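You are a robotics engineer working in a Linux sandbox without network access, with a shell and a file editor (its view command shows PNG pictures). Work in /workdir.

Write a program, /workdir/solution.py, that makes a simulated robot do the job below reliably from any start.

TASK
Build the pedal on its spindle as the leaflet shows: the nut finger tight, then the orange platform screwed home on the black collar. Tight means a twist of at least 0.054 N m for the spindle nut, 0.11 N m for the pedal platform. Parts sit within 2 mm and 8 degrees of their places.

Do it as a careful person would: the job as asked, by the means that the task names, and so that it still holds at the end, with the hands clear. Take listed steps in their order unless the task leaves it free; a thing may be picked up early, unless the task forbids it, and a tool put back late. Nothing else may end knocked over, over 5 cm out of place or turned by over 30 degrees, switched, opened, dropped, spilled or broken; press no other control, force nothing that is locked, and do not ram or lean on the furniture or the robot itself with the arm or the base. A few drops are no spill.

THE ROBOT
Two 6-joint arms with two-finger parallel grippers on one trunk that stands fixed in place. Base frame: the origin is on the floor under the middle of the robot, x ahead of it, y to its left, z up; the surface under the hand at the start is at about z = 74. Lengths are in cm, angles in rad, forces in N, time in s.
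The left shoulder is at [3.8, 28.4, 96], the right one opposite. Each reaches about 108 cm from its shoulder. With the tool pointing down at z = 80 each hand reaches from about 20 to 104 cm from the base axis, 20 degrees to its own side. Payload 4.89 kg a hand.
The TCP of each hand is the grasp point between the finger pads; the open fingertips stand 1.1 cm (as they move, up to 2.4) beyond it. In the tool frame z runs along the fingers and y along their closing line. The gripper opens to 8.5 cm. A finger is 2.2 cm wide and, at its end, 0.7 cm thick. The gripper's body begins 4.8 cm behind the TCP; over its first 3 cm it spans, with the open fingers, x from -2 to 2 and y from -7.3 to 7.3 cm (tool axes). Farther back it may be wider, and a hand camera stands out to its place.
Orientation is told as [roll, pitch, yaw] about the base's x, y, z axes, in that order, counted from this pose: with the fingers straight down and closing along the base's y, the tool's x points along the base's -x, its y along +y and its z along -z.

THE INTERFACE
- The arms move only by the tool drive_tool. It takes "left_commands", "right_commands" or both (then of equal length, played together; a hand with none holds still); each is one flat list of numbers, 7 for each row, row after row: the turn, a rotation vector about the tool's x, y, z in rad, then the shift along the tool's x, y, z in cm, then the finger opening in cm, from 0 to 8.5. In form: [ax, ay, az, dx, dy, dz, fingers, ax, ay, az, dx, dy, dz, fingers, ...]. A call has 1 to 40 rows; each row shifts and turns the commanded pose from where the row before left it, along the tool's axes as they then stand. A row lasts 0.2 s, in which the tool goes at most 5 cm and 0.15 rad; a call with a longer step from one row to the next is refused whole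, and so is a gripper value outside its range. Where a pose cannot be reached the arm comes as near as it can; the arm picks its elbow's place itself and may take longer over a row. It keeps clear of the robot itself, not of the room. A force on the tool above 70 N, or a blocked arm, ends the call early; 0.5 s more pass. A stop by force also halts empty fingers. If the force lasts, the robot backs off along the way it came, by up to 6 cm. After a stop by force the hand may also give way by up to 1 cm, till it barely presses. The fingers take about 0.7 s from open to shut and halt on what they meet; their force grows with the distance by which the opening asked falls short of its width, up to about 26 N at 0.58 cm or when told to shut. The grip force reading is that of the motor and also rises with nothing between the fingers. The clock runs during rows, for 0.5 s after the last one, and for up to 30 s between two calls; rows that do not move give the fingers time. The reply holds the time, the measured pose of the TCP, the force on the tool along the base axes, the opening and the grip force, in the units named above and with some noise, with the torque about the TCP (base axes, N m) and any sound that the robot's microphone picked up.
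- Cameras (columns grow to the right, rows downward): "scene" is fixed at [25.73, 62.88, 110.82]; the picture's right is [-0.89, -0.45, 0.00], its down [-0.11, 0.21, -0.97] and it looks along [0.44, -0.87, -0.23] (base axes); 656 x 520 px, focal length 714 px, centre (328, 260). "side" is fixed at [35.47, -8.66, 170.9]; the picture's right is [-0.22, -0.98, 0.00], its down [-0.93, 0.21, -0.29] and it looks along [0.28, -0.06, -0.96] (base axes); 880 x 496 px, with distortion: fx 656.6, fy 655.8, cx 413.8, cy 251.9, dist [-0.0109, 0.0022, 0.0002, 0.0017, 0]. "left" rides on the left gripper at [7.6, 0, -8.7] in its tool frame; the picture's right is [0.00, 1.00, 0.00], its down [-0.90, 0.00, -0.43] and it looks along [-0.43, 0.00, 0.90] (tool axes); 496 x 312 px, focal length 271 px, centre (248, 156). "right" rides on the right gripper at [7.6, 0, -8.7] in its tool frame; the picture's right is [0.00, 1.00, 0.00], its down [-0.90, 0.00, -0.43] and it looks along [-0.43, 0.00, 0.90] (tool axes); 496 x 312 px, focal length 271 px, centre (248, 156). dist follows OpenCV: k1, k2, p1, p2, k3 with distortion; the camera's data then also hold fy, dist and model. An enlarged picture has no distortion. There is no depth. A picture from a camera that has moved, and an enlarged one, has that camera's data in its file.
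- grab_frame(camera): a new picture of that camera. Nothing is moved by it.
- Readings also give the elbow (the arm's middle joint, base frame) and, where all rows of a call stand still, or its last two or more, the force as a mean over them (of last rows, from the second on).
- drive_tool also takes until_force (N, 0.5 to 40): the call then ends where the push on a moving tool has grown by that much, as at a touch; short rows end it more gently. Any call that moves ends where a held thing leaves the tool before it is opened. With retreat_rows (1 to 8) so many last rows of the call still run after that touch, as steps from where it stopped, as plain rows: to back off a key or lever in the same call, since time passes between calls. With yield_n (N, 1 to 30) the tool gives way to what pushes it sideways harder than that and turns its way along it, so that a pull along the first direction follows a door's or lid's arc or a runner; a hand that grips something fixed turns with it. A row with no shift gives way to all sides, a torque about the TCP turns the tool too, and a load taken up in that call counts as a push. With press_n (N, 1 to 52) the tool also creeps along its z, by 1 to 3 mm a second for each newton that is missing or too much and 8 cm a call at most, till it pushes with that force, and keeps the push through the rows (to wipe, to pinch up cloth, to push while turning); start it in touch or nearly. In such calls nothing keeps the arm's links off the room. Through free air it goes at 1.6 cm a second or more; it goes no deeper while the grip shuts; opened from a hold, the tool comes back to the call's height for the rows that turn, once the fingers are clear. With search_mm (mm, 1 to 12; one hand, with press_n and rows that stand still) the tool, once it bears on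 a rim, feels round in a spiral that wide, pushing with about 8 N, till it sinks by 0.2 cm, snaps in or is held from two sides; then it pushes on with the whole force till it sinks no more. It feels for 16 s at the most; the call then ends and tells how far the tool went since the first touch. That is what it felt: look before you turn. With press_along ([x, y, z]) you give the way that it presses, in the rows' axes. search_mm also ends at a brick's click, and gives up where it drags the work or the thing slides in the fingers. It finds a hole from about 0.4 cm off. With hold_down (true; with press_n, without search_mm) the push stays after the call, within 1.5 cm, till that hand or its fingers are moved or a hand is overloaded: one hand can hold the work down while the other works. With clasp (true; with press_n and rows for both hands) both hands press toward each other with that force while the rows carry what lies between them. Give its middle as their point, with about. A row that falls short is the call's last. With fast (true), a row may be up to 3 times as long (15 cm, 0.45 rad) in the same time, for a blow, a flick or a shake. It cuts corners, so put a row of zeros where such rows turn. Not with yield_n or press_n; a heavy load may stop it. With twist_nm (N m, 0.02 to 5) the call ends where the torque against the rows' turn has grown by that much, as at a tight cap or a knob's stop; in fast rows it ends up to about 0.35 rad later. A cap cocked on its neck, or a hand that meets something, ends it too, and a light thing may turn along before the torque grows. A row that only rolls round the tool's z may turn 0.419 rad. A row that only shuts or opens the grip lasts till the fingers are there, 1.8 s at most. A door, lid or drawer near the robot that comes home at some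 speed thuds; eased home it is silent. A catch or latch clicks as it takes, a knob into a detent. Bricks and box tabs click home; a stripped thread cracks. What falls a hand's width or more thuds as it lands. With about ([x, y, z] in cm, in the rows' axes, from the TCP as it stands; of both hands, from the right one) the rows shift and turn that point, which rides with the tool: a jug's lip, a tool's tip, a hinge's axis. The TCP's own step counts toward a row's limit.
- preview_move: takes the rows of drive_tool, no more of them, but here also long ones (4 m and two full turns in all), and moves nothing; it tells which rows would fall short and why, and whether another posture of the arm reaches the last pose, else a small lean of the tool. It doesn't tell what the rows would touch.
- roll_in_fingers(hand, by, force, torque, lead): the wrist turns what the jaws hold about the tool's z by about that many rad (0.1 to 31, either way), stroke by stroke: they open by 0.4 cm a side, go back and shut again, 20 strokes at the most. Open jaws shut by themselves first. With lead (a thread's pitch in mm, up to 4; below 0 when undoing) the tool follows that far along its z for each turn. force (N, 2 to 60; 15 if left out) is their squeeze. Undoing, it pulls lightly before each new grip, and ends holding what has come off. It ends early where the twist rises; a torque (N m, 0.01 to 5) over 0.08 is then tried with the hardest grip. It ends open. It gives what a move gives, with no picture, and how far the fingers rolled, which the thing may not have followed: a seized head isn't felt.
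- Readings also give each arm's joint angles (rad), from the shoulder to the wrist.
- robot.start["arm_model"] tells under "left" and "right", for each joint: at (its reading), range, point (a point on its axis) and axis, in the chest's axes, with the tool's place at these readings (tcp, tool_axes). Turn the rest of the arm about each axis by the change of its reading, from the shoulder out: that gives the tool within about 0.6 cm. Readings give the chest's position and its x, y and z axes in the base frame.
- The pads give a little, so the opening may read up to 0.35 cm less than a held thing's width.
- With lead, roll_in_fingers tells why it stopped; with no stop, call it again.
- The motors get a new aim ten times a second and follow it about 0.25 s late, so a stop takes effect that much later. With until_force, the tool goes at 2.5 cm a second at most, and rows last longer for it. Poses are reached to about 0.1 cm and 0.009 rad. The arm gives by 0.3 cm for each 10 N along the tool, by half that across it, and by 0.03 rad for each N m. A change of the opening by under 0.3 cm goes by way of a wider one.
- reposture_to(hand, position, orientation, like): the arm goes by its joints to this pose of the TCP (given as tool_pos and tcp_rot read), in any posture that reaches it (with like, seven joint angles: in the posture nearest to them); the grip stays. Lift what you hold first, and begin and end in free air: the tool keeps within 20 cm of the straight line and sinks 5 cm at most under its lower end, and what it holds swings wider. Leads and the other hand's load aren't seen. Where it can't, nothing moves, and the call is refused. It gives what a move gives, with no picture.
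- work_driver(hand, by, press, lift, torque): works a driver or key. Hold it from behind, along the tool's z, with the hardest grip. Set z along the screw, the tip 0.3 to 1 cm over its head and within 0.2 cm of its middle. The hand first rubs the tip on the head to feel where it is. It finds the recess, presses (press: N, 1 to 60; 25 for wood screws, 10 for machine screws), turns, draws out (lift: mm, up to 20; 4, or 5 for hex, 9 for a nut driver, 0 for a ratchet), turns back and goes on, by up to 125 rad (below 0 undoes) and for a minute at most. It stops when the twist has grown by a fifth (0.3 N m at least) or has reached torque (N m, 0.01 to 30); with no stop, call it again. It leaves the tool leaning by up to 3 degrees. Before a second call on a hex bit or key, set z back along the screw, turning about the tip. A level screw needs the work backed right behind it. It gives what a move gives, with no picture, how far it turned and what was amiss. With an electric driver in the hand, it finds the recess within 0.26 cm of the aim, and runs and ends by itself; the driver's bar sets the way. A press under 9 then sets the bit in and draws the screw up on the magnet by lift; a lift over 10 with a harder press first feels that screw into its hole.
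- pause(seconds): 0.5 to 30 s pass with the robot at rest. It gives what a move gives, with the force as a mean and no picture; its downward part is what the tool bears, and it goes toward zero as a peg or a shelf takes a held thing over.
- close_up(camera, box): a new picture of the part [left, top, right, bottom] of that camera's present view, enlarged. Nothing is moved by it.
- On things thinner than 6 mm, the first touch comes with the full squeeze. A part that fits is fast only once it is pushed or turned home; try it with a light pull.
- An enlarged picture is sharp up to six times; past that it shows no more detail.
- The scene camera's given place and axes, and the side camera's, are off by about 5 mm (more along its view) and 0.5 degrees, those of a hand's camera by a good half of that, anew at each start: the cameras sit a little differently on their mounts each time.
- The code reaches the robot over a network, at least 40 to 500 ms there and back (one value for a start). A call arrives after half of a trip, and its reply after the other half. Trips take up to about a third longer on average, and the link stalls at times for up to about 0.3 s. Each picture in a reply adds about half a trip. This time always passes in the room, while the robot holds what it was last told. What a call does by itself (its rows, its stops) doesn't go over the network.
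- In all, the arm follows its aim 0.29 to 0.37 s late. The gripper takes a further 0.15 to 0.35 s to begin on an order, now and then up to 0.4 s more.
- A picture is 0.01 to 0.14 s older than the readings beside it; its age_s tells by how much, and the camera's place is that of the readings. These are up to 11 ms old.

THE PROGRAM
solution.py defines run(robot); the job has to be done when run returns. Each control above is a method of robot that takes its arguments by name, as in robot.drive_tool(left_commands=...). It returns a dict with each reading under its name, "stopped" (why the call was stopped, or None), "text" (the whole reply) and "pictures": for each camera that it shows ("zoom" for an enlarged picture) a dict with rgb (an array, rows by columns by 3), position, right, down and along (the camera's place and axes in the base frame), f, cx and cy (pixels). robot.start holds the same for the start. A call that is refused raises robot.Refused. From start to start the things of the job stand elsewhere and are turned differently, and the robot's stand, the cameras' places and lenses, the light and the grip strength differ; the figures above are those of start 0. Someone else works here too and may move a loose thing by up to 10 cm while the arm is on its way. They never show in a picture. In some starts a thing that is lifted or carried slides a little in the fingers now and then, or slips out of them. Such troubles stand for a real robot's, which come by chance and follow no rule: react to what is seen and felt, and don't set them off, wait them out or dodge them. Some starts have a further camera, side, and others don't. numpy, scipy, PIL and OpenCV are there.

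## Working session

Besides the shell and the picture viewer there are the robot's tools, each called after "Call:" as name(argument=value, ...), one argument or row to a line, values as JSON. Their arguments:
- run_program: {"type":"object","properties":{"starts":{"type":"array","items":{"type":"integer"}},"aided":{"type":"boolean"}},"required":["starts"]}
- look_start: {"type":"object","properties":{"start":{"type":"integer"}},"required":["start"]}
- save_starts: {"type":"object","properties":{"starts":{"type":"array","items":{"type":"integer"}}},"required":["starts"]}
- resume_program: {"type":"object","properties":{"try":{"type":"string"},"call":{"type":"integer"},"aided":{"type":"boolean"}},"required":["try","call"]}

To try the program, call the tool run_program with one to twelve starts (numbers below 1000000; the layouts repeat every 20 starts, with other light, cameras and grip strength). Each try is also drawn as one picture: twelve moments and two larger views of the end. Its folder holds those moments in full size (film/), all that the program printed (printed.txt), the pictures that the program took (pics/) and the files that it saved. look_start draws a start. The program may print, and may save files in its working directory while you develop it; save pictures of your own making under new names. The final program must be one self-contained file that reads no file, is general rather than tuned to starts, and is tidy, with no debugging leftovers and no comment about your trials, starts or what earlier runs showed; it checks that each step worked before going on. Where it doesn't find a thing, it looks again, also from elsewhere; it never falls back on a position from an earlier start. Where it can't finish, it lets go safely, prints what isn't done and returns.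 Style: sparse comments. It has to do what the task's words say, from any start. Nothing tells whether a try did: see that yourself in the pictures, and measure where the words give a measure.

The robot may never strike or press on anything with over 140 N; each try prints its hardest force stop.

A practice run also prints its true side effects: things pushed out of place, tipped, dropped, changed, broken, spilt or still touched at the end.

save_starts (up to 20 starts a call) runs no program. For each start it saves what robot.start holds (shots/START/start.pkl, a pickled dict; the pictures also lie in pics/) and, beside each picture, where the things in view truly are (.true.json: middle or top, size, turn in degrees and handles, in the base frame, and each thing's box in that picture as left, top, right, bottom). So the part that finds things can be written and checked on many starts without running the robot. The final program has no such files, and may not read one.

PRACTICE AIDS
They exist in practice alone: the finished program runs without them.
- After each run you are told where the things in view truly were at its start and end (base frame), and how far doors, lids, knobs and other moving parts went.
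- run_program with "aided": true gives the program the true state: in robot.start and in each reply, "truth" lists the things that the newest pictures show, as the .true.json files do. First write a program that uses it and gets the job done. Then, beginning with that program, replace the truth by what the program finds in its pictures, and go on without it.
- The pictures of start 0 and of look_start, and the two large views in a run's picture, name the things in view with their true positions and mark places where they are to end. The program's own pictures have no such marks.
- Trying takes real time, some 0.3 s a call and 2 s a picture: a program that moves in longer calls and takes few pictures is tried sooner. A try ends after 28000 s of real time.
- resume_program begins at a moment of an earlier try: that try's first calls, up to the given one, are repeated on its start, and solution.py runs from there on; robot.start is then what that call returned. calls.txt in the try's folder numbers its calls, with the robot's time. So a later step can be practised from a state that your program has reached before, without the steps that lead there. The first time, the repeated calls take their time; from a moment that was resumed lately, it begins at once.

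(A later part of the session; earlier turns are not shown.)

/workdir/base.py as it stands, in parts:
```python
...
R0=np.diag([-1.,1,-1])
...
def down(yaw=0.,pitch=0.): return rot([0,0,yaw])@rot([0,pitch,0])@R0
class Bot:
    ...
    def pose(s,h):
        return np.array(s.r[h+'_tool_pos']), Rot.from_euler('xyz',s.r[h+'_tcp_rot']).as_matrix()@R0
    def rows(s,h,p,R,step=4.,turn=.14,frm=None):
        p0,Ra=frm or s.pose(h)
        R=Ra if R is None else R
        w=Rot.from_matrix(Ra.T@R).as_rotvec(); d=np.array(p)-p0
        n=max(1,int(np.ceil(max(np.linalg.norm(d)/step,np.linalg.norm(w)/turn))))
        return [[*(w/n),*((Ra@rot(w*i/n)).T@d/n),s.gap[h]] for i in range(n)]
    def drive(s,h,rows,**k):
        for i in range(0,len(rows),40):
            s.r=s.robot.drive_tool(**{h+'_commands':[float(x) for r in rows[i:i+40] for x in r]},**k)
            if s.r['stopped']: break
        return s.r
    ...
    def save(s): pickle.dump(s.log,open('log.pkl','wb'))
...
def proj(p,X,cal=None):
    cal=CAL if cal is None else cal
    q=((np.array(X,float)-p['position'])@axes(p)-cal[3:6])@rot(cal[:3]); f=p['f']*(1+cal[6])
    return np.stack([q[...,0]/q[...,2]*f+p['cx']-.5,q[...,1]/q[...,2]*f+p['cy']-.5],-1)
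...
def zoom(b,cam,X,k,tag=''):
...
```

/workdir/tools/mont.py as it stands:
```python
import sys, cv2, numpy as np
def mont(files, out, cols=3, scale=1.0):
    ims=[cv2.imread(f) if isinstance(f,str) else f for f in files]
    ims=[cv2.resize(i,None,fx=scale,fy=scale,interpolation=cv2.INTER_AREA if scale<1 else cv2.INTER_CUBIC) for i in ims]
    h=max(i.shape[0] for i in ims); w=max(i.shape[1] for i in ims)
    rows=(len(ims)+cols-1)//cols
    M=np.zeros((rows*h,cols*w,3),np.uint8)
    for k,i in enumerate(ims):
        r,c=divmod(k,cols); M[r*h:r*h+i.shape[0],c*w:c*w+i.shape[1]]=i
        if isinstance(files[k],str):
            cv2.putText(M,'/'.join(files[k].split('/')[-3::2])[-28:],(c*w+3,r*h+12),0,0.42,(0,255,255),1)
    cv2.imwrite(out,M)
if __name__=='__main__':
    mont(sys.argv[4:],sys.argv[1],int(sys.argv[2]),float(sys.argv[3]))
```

View /workdir/view/a.png

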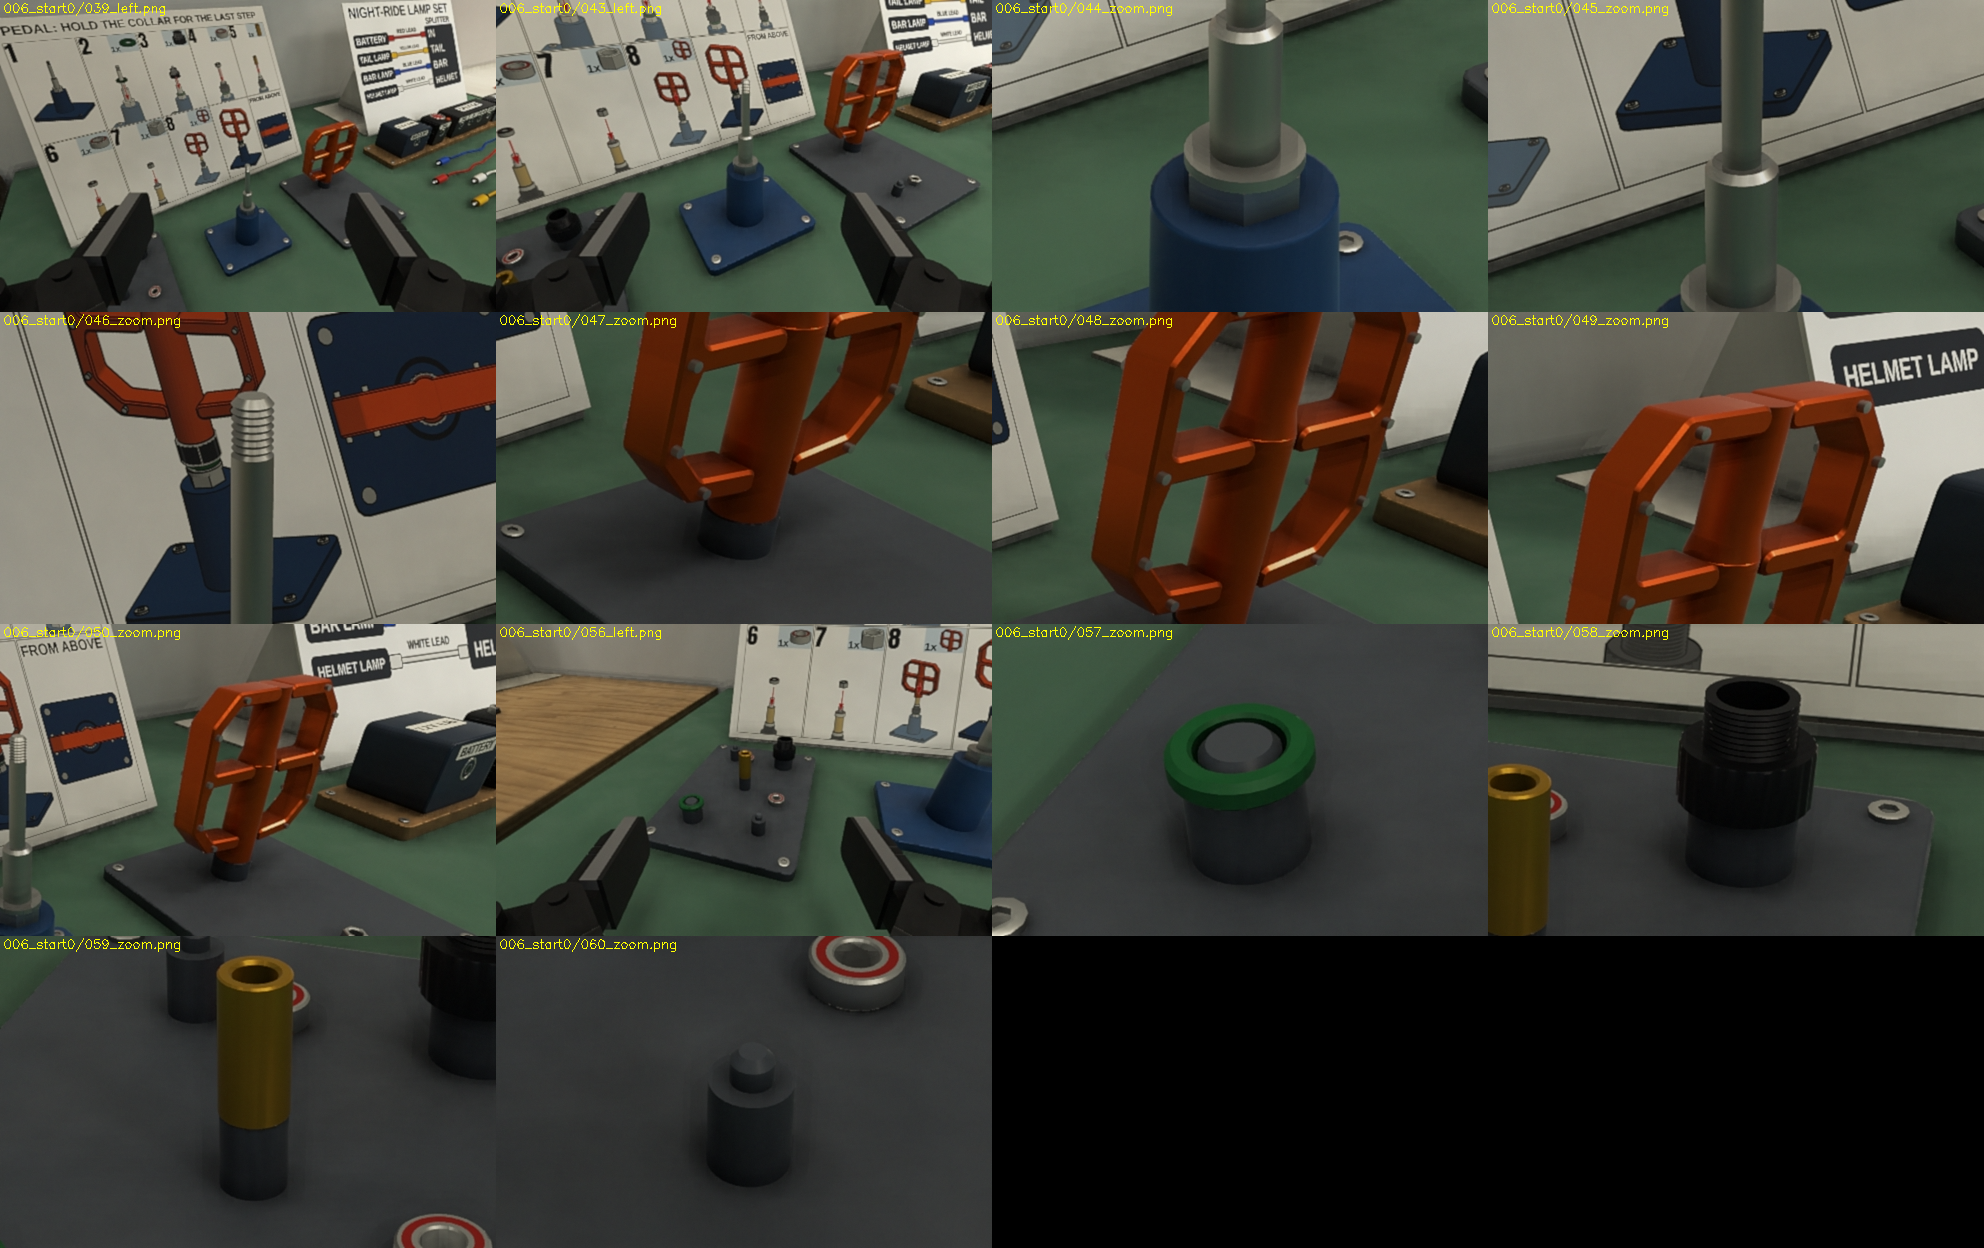

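View /workdir/view/b.png

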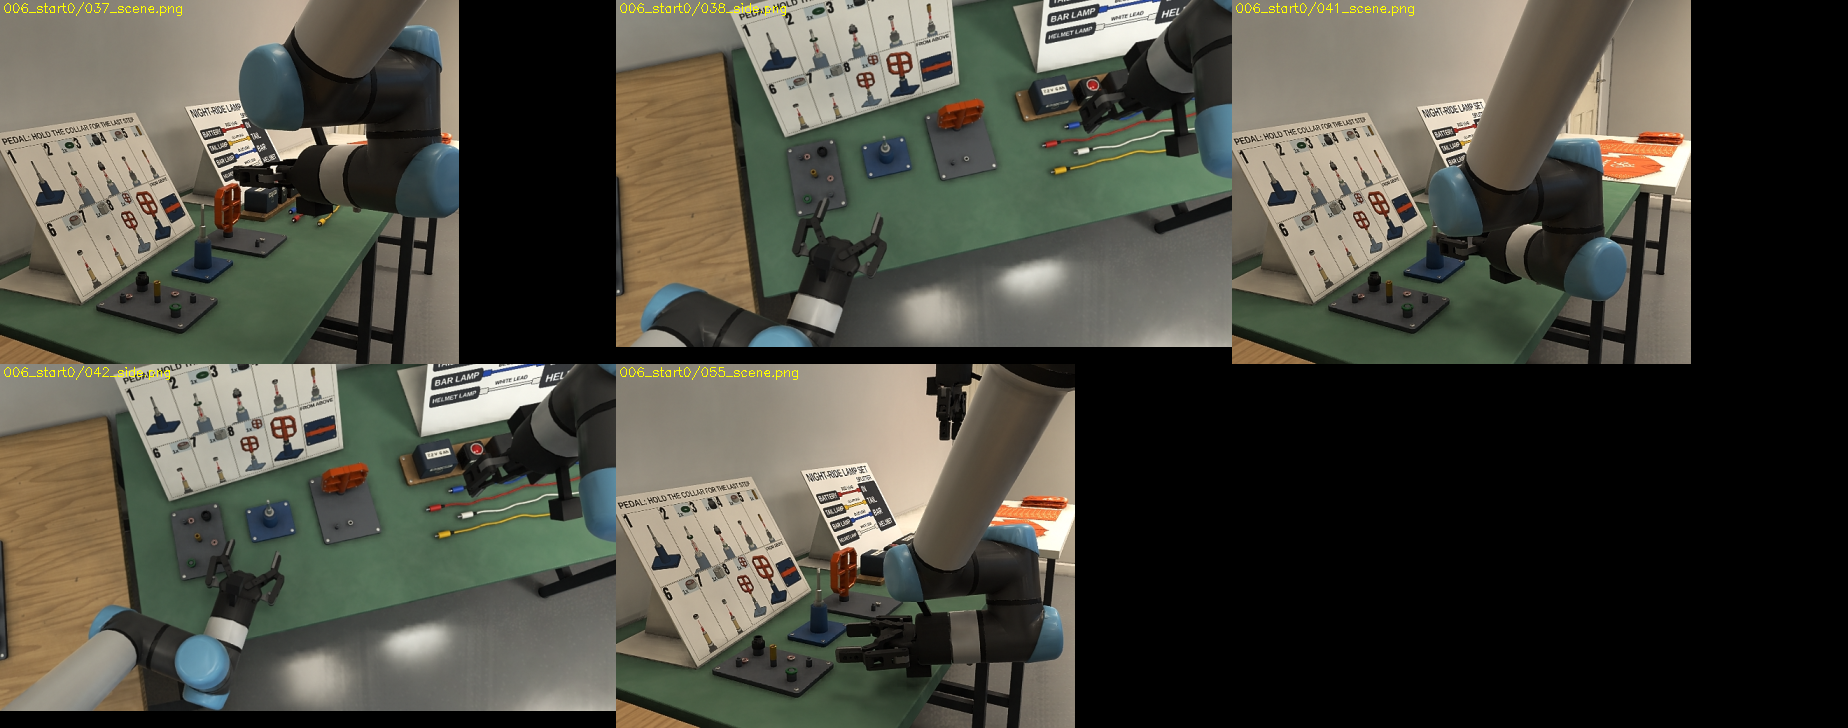

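```bash
cd /workdir; cat > tools/rect.py <<'EOF'
import sys; sys.path.insert(0,'/workdir')
import pickle,numpy as np,cv2
from base import *
def plane(p,O,U,V,ur,vr,ppc,cal=None,grid=1.,gain=1.):
    us=np.arange(ur[0],ur[1],1/ppc); vs=np.arange(vr[1],vr[0],-1/ppc)
    X=np.array(O)+us[None,:,None]*np.array(U)+vs[:,None,None]*np.array(V)
    uv=proj(p,X,cal).astype(np.float32)
    im=cv2.remap(p['rgb'][:,:,::-1].copy(),uv[...,0],uv[...,1],cv2.INTER_CUBIC)
    im=np.clip(255*(im/255.)**(1/gain),0,255).astype(np.uint8)
    for v in np.arange(np.ceil(vr[0]/grid)*grid,vr[1],grid):
        y=int((vr[1]-v)*ppc); im[y:y+1,::4]=(0,255,255); cv2.putText(im,f'{v:.1f}',(0,y),0,.35,(0,255,255))
    for u in np.arange(np.ceil(ur[0]/grid)*grid,ur[1],grid):
        x=int((u-ur[0])*ppc); im[::4,x:x+1]=(0,255,255); cv2.putText(im,f'{u:.1f}',(x,10),0,.35,(0,255,255))
    return im
def side(p,xy,ur,vr,ppc,**k):
    O=np.array([xy[0],xy[1],0]); d=O-p['position']; d[2]=0; d/=np.linalg.norm(d)
    return plane(p,O,[d[1],-d[0],0],[0,0,1],ur,vr,ppc,**k)
EOF
python3 - <<'EOF'
import sys; sys.path.insert(0,'tools')
from rect import *; from mont import mont
L=pickle.load(open('runs/006_start0/log.pkl','rb'))
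S=[69.15,-12.03]
ims=[side(L[6],S,[-1.6,1.6],[78.2,83],140,grid=.5),side(L[7],S,[-1.6,1.6],[80.5,85.3],140,grid=.5),side(L[8],S,[-1.6,1.6],[83.2,88],140,grid=.5),side(L[16],[72.9,1.5],[-1.6,1.6],[74,78.8],140,grid=.5,gain=2)]
ims.append(plane(L[12],[72.67,-28.97,0],[0,-1,0],[0,0,1],[-5.5,5.5],[75,87],55,grid=1.)[:,:448])
ims+= [side(L[15],[63.16,6.46],[-1.6,1.6],[74,78.8],140,grid=.5),side(L[17],[68.15,3.96],[-1.6,1.6],[74,78.8],140,grid=.5),side(L[18],[63.16,1.46],[-1.6,1.6],[74,78.8],140,grid=.5,gain=1.5)]
mont(ims,'view/a.png',4)
print([(i,p['cam'],p['f']) for i,p in enumerate(L)])
# gripper side view from scene
p=L[13]; r=p['read']; P=np.array(r['left_tool_pos']); R=Rot.from_euler('xyz',r['left_tcp_rot']).as_matrix()@R0
a=plane(p,P,-R[:,2],R[:,0],[-4,34],[-10,18],25,cal=np.zeros(7),grid=2,gain=1.8)
p=L[4]; r=p['read']; P=np.array(r['left_tool_pos']); R=Rot.from_euler('xyz',r['left_tcp_rot']).as_matrix()@R0
b=plane(p,P,-R[:,2],R[:,1],[-4,34],[-14,14],25,cal=np.zeros(7),grid=2,gain=1.8)
mont([a,b],'view/b.png',2)
EOF
```

```text
[(0, 'scene', 714.3), (1, 'side', 656.6), (2, 'left', 271.0), (3, 'scene', 714.3), (4, 'side', 656.6), (5, 'left', 271.0), (6, 'left', 1357.9), (7, 'left', 1342.3), (8, 'left', 1342.3), (9, 'left', 1084.2), (10, 'left', 1084.2), (11, 'left', 1084.2), (12, 'left', 542.1), (13, 'scene', 714.3), (14, 'left', 271.0), (15, 'left', 1619.7), (16, 'left', 1619.7), (17, 'left', 1626.2), (18, 'left', 1619.7)]
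```

View /workdir/view/a.png

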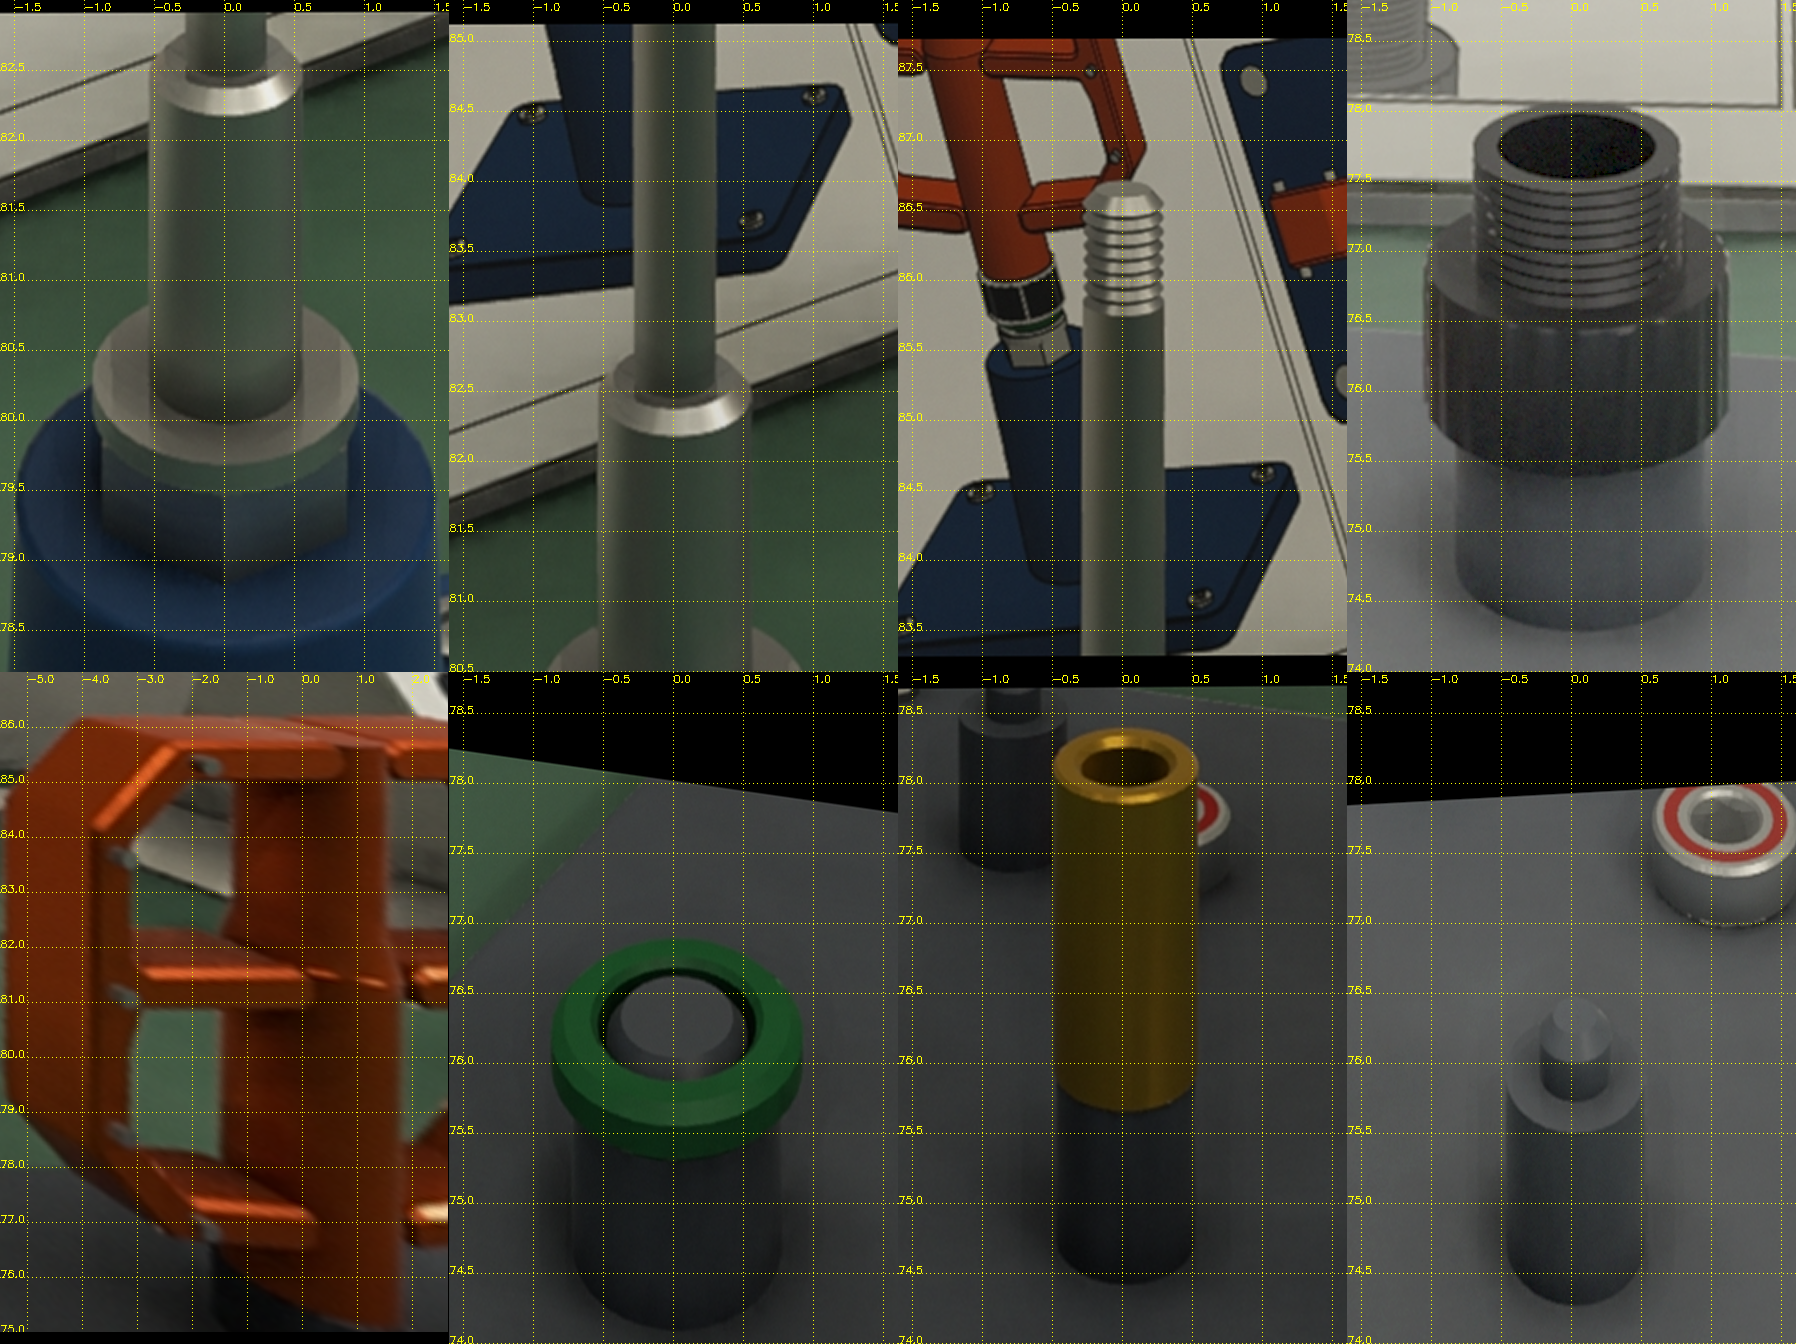

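View /workdir/view/b.png

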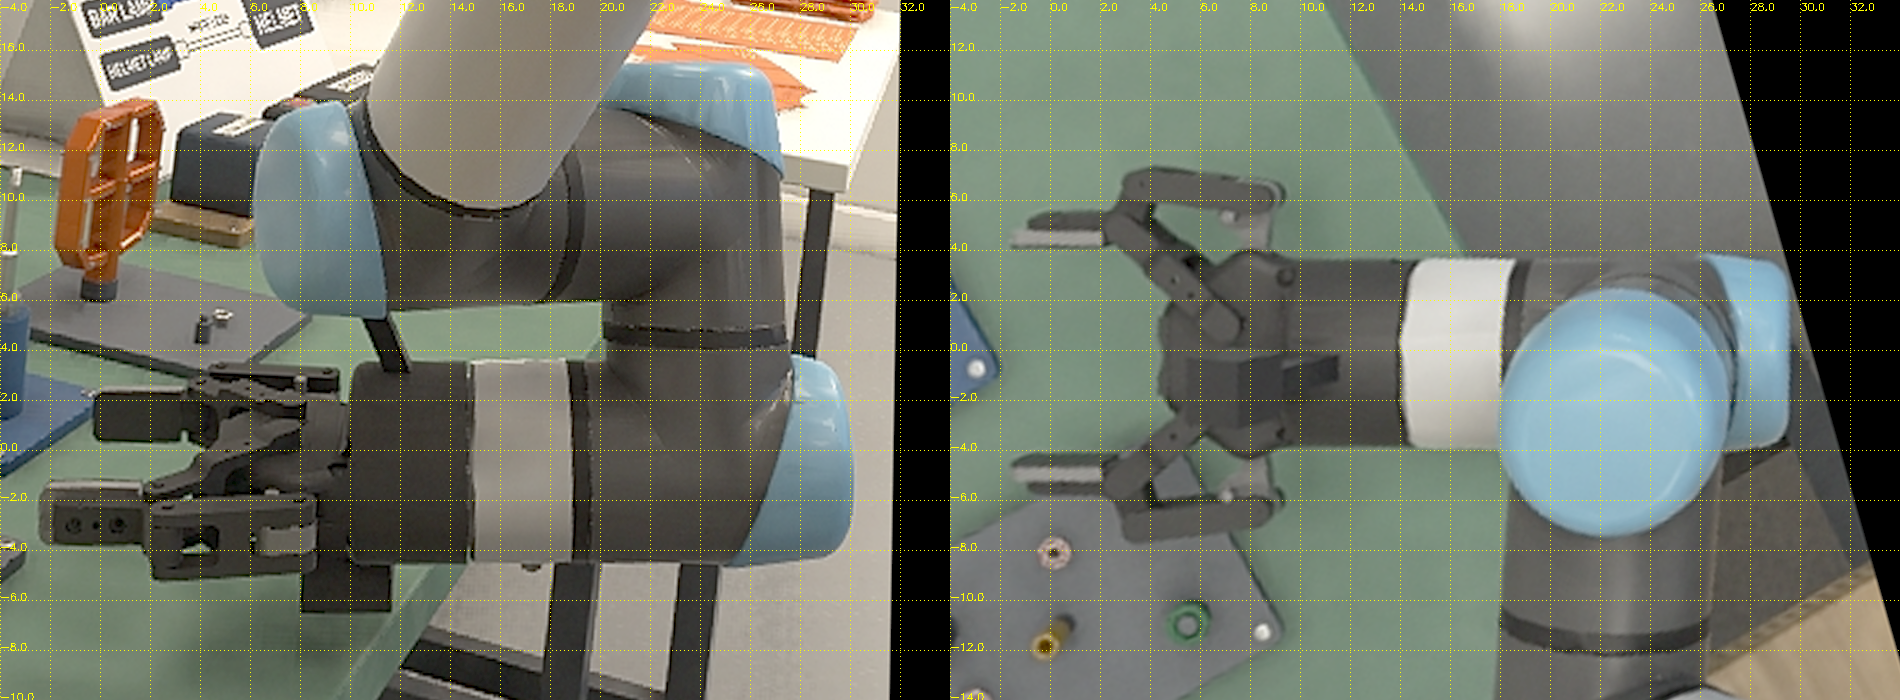

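```bash
cd /workdir; cat >> base.py <<'EOF'
class Bot2(Bot):
    def __init__(s,robot):
        super().__init__(robot); s.cmd={h:s.pose(h) for h in('left','right')}
    def show(s,h,tag,p=None):
        r=s.r; q,Q=s.pose(h)
        print(f"{tag:8s}{h[0]} t{r['clock']:.0f} at",q,'' if p is None else np.round(q-p,2),'rpy',r[h+'_tcp_rot'],'F',r.get(h+'_mean force',r[h+'_contact_force']),'T',r[h+'_wrist_torque'],'gap',r[h+'_finger_gap'],r[h+'_grip_force'],(r['stopped'] or '')[:230],[l for l in r['text'].split('\n') if not l.startswith(('left_','right_','chest','clock','left joints','right joints','stopped'))])
    def go(s,h,p,R=None,gap=None,step=4.,still=0,tag='go',**k):
        if gap is not None: s.gap[h]=gap
        p=np.array(p,float); R=s.cmd[h][1] if R is None else R
        p0=s.cmd[h][0]
        r=s.drive(h,s.rows(h,p,R,step,frm=s.cmd[h])+[[0]*6+[s.gap[h]]]*still,**k)
        s.cmd[h]=(p,R)
        if r['stopped'] or 'press_n' in k or 'yield_n' in k:
            q=s.pose(h)[0]
            if 'row\'s line' in (r['stopped'] or ''):
                u=(p-p0)/np.linalg.norm(p-p0); s.cmd[h]=(p0+u*((q-p0)@u),R)
            else: s.cmd[h]=s.pose(h)
        s.show(h,tag,p); return r
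    def fine(s,h,p,R=None,tol=.05,n=3):
        p=np.array(p,float); s.go(h,p,R,still=1)
        for i in range(n):
            e=s.pose(h)[0]-p
            if np.linalg.norm(e[:2])<tol and abs(e[2])<.06: break
            R=s.cmd[h][1]; s.go(h,p-e*.7,R,tag='trim'); s.cmd[h]=(p,R)
    def grip(s,h,gap):
        s.gap[h]=gap; s.drive(h,[[0]*6+[gap]]); s.show(h,'grip'); return s.r
    def wait(s,h,t=1):
        s.r=s.robot.pause(seconds=t); s.show(h,'pause')
EOF
cat > solution.py <<'EOF'
import sys,os; sys.path.insert(0,'/workdir')
from base import *
def run(robot):
    b=Bot2(robot); h='left'; T=2.41
    S=np.array([69.17,-11.97])
    b.go('right',[55,-45,110],down(0))
    for name,xy,z0,od,up,yaw,seat in [('seal',[63.19,6.5],76,1.8,.05,0,80.35),('collar',[72.93,1.5],76,2.2,.25,0,80.75),('bearing',[66.9,1.01],74.8,1.3,.08,0,82.6),('sleeve',[68.19,4.0],76,1.,1.,0,83.1),('bearing',[73.0,5.15],74.8,1.3,.08,1.57,85.3)]:
        print('=====',name)
        R=down(yaw)
        b.go(h,[*xy,92],R,gap=od+.9); b.go(h,[*xy,z0+T+2],R)
        b.fine(h,[*xy,z0+up+T]); zoom(b,h,[*xy,z0],4)
        b.grip(h,0); up=b.pose(h)[0][2]-T-z0
        b.go(h,[*xy,z0+up+T+3],step=1); b.go(h,[*xy,91]); 
        b.go(h,[*S,90.5],down(0)); b.fine(h,[*S,86.65+.3+T+up]); zoom(b,h,[*S,86.9],6); zoom(b,'scene',[*S,86.9],6)
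        z=b.cmd[h][0][2]
        for zz in [86.65-.5,83,seat+.3,seat-.3]:
            if zz+T+up<z and (zz>seat or zz==seat-.3):
                r=b.go(h,[*S,zz+T+up],step=.2,until_force=8,tag='ins'); b.wait(h); print('   bottom',b.pose(h)[0][2]-T-up); z=zz+T+up
                if r['stopped']: break
        zoom(b,h,[*S,seat],6)
        b.grip(h,od+.8); b.go(h,[*S,91],step=2); zoom(b,h,[*S,83],4); zoom(b,'scene',[*S,83],6)
    b.save()
EOF
```

```text
(no output)
```

Call:
run_program(
  starts=[0],
)

```text
start 0: the program ran to its end; ended at 149 s after 135 calls; force stops 0; side effects: none; picture: runs/007_start0/film.png
truly, at the start (base frame, cm): spindle seal middle [63.2, 6.5, 76.2], turned -90.0 degrees; lock collar middle [72.9, 1.5, 76.9], turned -95.0 degrees; pedal bearing middle [66.9, 1.0, 75.0], turned -82.0 degrees; pedal bearing middle [73.0, 5.2, 75.0], turned -80.0 degrees; bearing sleeve middle [68.2, 4.0, 77.1], turned -90.0 degrees; spindle nut middle [64.7, -29.0, 75.1], turned -90.0 degrees; pedal platform middle [72.7, -29.0, 81.0], turned -90.0 degrees; yellow plug middle [57.7, -48.6, 74.6], turned 0.0 degrees; red plug middle [64.1, -48.6, 74.6], turned 0.0 degrees; white plug middle [60.9, -55.0, 74.6], turned 0.0 degrees; blue plug middle [67.3, -55.0, 74.6], turned 0.0 degrees
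truly, at the end (base frame, cm): spindle seal middle [63.1, 4.4, 75.0], turned 96.0 degrees; lock collar middle [69.2, -12.0, 81.3], turned -98.0 degrees; pedal bearing middle [69.2, -12.0, 82.9], turned -82.0 degrees; pedal bearing middle [67.7, 6.3, 75.0], turned -72.0 degrees; bearing sleeve middle [69.2, -12.0, 84.3], turned -89.0 degrees; spindle nut middle [64.7, -29.0, 75.1], turned -90.0 degrees; pedal platform middle [72.7, -29.0, 81.0], turned -90.0 degrees; leaflet middle [90.6, -10.6, 87.3], turned -84.0 degrees; yellow plug middle [57.7, -48.6, 74.6], turned 0.0 degrees; red plug middle [64.1, -48.6, 74.6], turned 0.0 degrees; white plug middle [60.9, -55.0, 74.6], turned 0.0 degrees; blue plug middle [67.3, -55.0, 74.6], turned 0.0 degrees
8 at [72.86  5.01 77.19] [-0.14 -0.14 -0.1 ] rpy [-0.002, 0.005, 1.566] F [-0.3, 0.6, 3.4] T [0.01, 0.03, 0.01] gap 2.26 0.3  []
trim    l t129 at [72.95  5.05 77.22] [-0.15 -0.2  -0.14] rpy [0.0, 0.005, 1.566] F [-0.1, 0.0, 0.8] T [-0.03, 0.01, -0.01] gap 2.26 0.1  []
trim    l t130 at [73.02  5.22 77.31] [-0.02 -0.   -0.03] rpy [-0.002, 0.005, 1.566] F [-0.1, 0.1, 0.1] T [0.0, -0.01, -0.02] gap 2.26 0.0  []
trim    l t130 at [73.02  5.21 77.3 ] [0.03 0.11 0.02] rpy [-0.002, 0.005, 1.566] F [0.2, -0.4, 0.1] T [0.01, 0.0, -0.02] gap 2.26 0.1  []
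grip    l t132 at [72.99  5.21 77.3 ]  rpy [-0.002, 0.005, 1.576] F [-0.39, 0.0, 0.09] T [-0.01, 0.01, 0.03] gap 0.85 25.8  []
go      l t134 at [73.12  5.14 79.25] [ 0.12 -0.01 -1.05] rpy [-0.005, 0.011, 1.574] F [0.1, -0.3, 0.4] T [0.05, 0.05, 0.02] gap 0.01 18.1 stopped in row 4 (left hand): the held thing left the tool; the commanded pose is now the measured one []
go      l t135 at [72.98  5.4  91.03] [-0.02  0.25  0.03] rpy [-0.007, 0.011, 1.574] F [-0.7, 0.1, -0.6] T [0.02, -0.01, 0.02] gap 0.01 18.4  []
go      l t138 at [ 69.12 -11.98  90.62] [-0.05 -0.01  0.12] rpy [0.002, 0.0, 0.0] F [-0.9, -0.1, 0.4] T [0.03, -0.03, 0.0] gap 0.01 18.1  []
go      l t139 at [ 69.09 -11.99  89.45] [-0.08 -0.02  0.  ] rpy [0.002, 0.0, 0.003] F [-0.4, 0.8, -0.7] T [0.01, -0.02, -0.01] gap 0.01 18.3  []
trim    l t140 at [ 69.21 -11.95  89.47] [-0.02  0.01  0.02] rpy [0.002, 0.0, 0.003] F [0.0, -1.1, 0.1] T [-0.02, 0.0, 0.01] gap 0.01 19.3  []
ins     l t142 at [ 69.23 -12.02  89.09] [ 0.06 -0.05  0.44] rpy [0.0, -0.002, 0.002] F [-0.1, 0.2, 6.8] T [0.04, 0.02, 0.01] gap 0.01 18.6  []
pause   l t143 at [ 69.23 -12.02  89.09]  rpy [0.0, -0.002, 0.002] F [-1.1, 0.82, 7.5] T [0.01, 0.07, -0.06] gap 0.01 18.4  []
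   bottom 86.59
ins     l t144 at [ 69.23 -12.02  89.09] [ 0.06 -0.05  0.99] rpy [0.002, 0.0, 0.003] F [-1.1, -0.1, 1.4] T [0.03, 0.02, 0.02] gap 0.01 18.5 stopped in row 3 (left hand): the force on the tool changed by as much as was asked; the commanded pose now lies on the row's line, as far along as the tool got []
pause   l t146 at [ 69.23 -12.03  89.09]  rpy [0.002, 0.0, 0.003] F [0.14, 0.18, 0.29] T [0.0, -0.01, -0.01] gap 0.01 18.4  []
   bottom 86.59
grip    l t148 at [ 69.22 -12.03  89.09]  rpy [0.002, 0.0, 0.003] F [-0.1, -0.07, 0.09] T [0.0, -0.01, 0.02] gap 2.08 0.1  []
go      l t149 at [ 69.24 -12.04  90.95] [ 0.07 -0.07 -0.05] rpy [0.0, 0.0, 0.002] F [0.7, -0.6, -0.1] T [0.02, 0.0, 0.01] gap 2.08 0.1  []
```

```bash
cd /workdir; d=$(ls -d runs/* | tail -1); grep -v '^go\|^trim' $d/printed.txt | cut -c1-260; python3 tools/mont.py view/a.png 6 .6 $(ls $d/pics/*zoom.png | sort)
```

```text
===== seal
grip    l t10 at [63.26  6.44 79.22]  rpy [-0.003, -0.004, 0.002] F [-0.58, 2.66, 8.04] T [0.05, 0.03, 0.04] gap 0.0 16.2  []
ins     l t18 at [ 69.17 -11.97  89.35] [ 0.    0.   -0.02] rpy [-0.003, 0.002, 0.002] F [-0.5, -0.5, -0.2] T [-0.01, -0.01, -0.02] gap 0.0 19.8  []
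pause   l t19 at [ 69.17 -11.98  89.37]  rpy [-0.003, 0.002, 0.002] F [-0.09, 0.16, -0.22] T [0.01, 0.0, 0.04] gap 0.0 19.8  []
   bottom 86.15
ins     l t21 at [ 69.2  -12.02  89.08] [ 0.03 -0.05  2.86] rpy [-0.003, 0.002, 0.002] F [0.1, -0.1, 1.3] T [0.01, 0.0, -0.01] gap 0.0 19.8 stopped in row 5 (left hand): the force on the tool changed by as much as was asked; the commanded pose now lies on the 
pause   l t22 at [ 69.2  -12.01  89.08]  rpy [-0.003, 0.002, 0.002] F [-0.04, -0.16, 0.46] T [-0.03, 0.01, 0.03] gap 0.0 20.2  []
   bottom 85.86
grip    l t24 at [ 69.2  -12.01  89.08]  rpy [-0.003, 0.002, 0.002] F [0.01, -0.07, 0.01] T [-0.02, 0.01, 0.0] gap 2.61 0.1  []
===== collar
grip    l t33 at [72.93  1.56 78.7 ]  rpy [-0.003, 0.001, 0.002] F [-0.16, 0.01, 0.34] T [-0.01, -0.02, -0.01] gap 2.18 26.0  []
ins     l t42 at [ 69.19 -11.98  88.86] [ 0.02 -0.01  0.01] rpy [-0.003, 0.001, 0.002] F [0.4, -1.1, -1.1] T [-0.01, -0.01, -0.02] gap 2.18 25.6  []
pause   l t44 at [ 69.18 -11.98  88.87]  rpy [-0.003, 0.001, 0.002] F [-0.08, 0.13, -0.44] T [0.02, 0.04, 0.0] gap 2.18 25.6  []
   bottom 86.17
ins     l t48 at [ 69.18 -12.04  85.64] [ 0.01 -0.07 -0.06] rpy [-0.003, 0.001, 0.002] F [0.0, -0.2, -0.4] T [0.0, -0.02, 0.0] gap 2.18 25.4  []
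pause   l t50 at [ 69.18 -12.04  85.65]  rpy [-0.003, 0.001, 0.002] F [0.01, 0.17, -0.43] T [0.01, 0.0, 0.02] gap 2.18 25.7  []
   bottom 82.95
ins     l t52 at [ 69.24 -11.96  83.71] [ 0.07  0.01 -0.04] rpy [-0.003, 0.003, 0.002] F [-1.8, -0.6, -0.4] T [0.01, 0.04, 0.01] gap 2.18 25.4  []
pause   l t54 at [ 69.25 -11.96  83.71]  rpy [-0.005, 0.003, 0.002] F [-2.61, -0.23, -0.22] T [-0.04, 0.06, 0.0] gap 2.18 25.8  []
   bottom 81.00999999999999
ins     l t55 at [ 69.21 -11.97  83.11] [ 0.04  0.   -0.04] rpy [-0.003, 0.0, 0.002] F [-1.2, 0.3, 0.8] T [0.03, 0.02, 0.02] gap 2.18 25.5  []
pause   l t57 at [ 69.21 -11.97  83.11]  rpy [-0.003, 0.001, 0.002] F [-0.14, 0.04, 0.04] T [0.02, -0.02, 0.0] gap 2.18 25.6  []
   bottom 80.41
grip    l t58 at [ 69.21 -11.98  83.11]  rpy [-0.003, 0.001, 0.002] F [-0.06, 0.16, -0.07] T [0.01, -0.01, 0.03] gap 2.99 0.1  []
===== bearing
grip    l t68 at [66.83  1.03 77.31]  rpy [-0.003, 0.002, 0.002] F [-0.06, -0.06, -0.13] T [0.0, -0.01, -0.03] gap 1.28 26.2  []
ins     l t77 at [ 69.17 -11.96  89.08] [0.   0.01 0.42] rpy [-0.005, 0.003, 0.002] F [-3.1, 0.5, 6.1] T [-0.04, 0.09, -0.02] gap 1.28 25.7  []
pause   l t78 at [ 69.18 -11.96  88.76]  rpy [-0.005, 0.003, 0.002] F [-3.0, -0.53, 1.95] T [-0.03, 0.05, -0.01] gap 1.28 26.1  []
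   bottom 86.25
ins     l t82 at [ 69.18 -11.96  85.62] [0.01 0.01 0.11] rpy [-0.005, 0.003, 0.002] F [-3.2, -1.2, 2.3] T [-0.02, 0.12, -0.01] gap 1.28 25.5  []
pause   l t84 at [ 69.18 -11.96  85.59]  rpy [-0.005, 0.003, 0.002] F [-2.71, -0.99, 1.37] T [-0.03, 0.04, -0.04] gap 1.28 25.8  []
   bottom 83.08
ins     l t85 at [ 69.17 -11.96  85.49] [0.   0.01 0.08] rpy [-0.005, 0.003, 0.002] F [-3.9, -0.9, 1.0] T [-0.01, 0.04, 0.01] gap 1.28 26.1  []
pause   l t86 at [ 69.17 -11.96  85.48]  rpy [-0.005, 0.003, 0.002] F [-3.14, -0.62, 0.96] T [-0.03, 0.04, 0.01] gap 1.28 25.5  []
   bottom 82.97
ins     l t87 at [ 69.18 -11.99  85.17] [ 0.01 -0.02  0.36] rpy [-0.003, 0.003, 0.002] F [-6.0, 3.0, 5.0] T [0.03, 0.07, 0.02] gap 1.28 26.0  []
pause   l t89 at [ 69.18 -11.99  85.17]  rpy [-0.003, 0.003, 0.002] F [-5.67, 2.43, 5.12] T [0.04, 0.09, 0.0] gap 1.28 25.8  []
   bottom 82.66
grip    l t91 at [ 69.18 -11.98  85.17]  rpy [-0.004, 0.005, 0.002] F [-0.14, 0.18, -0.07] T [-0.01, 0.04, -0.03] gap 2.08 0.0  []
===== sleeve
grip    l t101 at [68.23  3.97 79.47]  rpy [0.001, -0.004, 0.002] F [0.19, 1.01, 0.21] T [0.01, 0.03, -0.03] gap 1.05 25.5  []
ins     l t110 at [ 69.21 -11.97  89.6 ] [ 0.04  0.   -0.02] rpy [0.0, -0.007, 0.002] F [2.6, -0.7, 0.8] T [0.05, -0.07, 0.05] gap 1.05 26.5  []
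pause   l t111 at [ 69.21 -11.97  89.58]  rpy [0.0, -0.007, 0.002] F [2.74, -0.08, 1.05] T [0.01, -0.09, 0.02] gap 1.05 25.7  []
   bottom 86.11
ins     l t115 at [ 69.18 -11.99  86.85] [ 0.01 -0.02 -0.02] rpy [0.0, -0.009, 0.002] F [5.3, 2.3, 1.8] T [0.04, -0.08, 0.01] gap 1.05 26.0  []
pause   l t116 at [ 69.18 -11.99  86.84]  rpy [0.0, -0.009, 0.002] F [5.23, 1.5, 0.83] T [0.02, -0.03, 0.03] gap 1.05 25.9  []
   bottom 83.37
ins     l t118 at [ 69.19 -11.99  86.62] [ 0.02 -0.02  0.35] rpy [0.0, -0.006, 0.002] F [3.4, 0.3, 1.4] T [0.01, -0.02, -0.01] gap 1.05 26.1 stopped in row 3 (left hand): the force on the tool changed by as much as was asked; the commanded pose now lies on the
pause   l t119 at [ 69.19 -11.99  86.62]  rpy [0.0, -0.006, 0.002] F [3.13, 0.72, 0.48] T [0.02, -0.04, 0.02] gap 1.05 25.4  []
   bottom 83.15
grip    l t121 at [ 69.06 -12.04  86.6 ]  rpy [-0.004, 0.002, 0.001] F [1.2, 0.38, 0.27] T [-0.01, 0.0, 0.01] gap 1.84 0.1  []
===== bearing
grip    l t132 at [72.99  5.21 77.3 ]  rpy [-0.002, 0.005, 1.576] F [-0.39, 0.0, 0.09] T [-0.01, 0.01, 0.03] gap 0.85 25.8  []
ins     l t142 at [ 69.23 -12.02  89.09] [ 0.06 -0.05  0.44] rpy [0.0, -0.002, 0.002] F [-0.1, 0.2, 6.8] T [0.04, 0.02, 0.01] gap 0.01 18.6  []
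pause   l t143 at [ 69.23 -12.02  89.09]  rpy [0.0, -0.002, 0.002] F [-1.1, 0.82, 7.5] T [0.01, 0.07, -0.06] gap 0.01 18.4  []
   bottom 86.59
ins     l t144 at [ 69.23 -12.02  89.09] [ 0.06 -0.05  0.99] rpy [0.002, 0.0, 0.003] F [-1.1, -0.1, 1.4] T [0.03, 0.02, 0.02] gap 0.01 18.5 stopped in row 3 (left hand): the force on the tool changed by as much as was asked; the commanded pose now lies on the 
pause   l t146 at [ 69.23 -12.03  89.09]  rpy [0.002, 0.0, 0.003] F [0.14, 0.18, 0.29] T [0.0, -0.01, -0.01] gap 0.01 18.4  []
   bottom 86.59
grip    l t148 at [ 69.22 -12.03  89.09]  rpy [0.002, 0.0, 0.003] F [-0.1, -0.07, 0.09] T [0.0, -0.01, 0.02] gap 2.08 0.1  []
```

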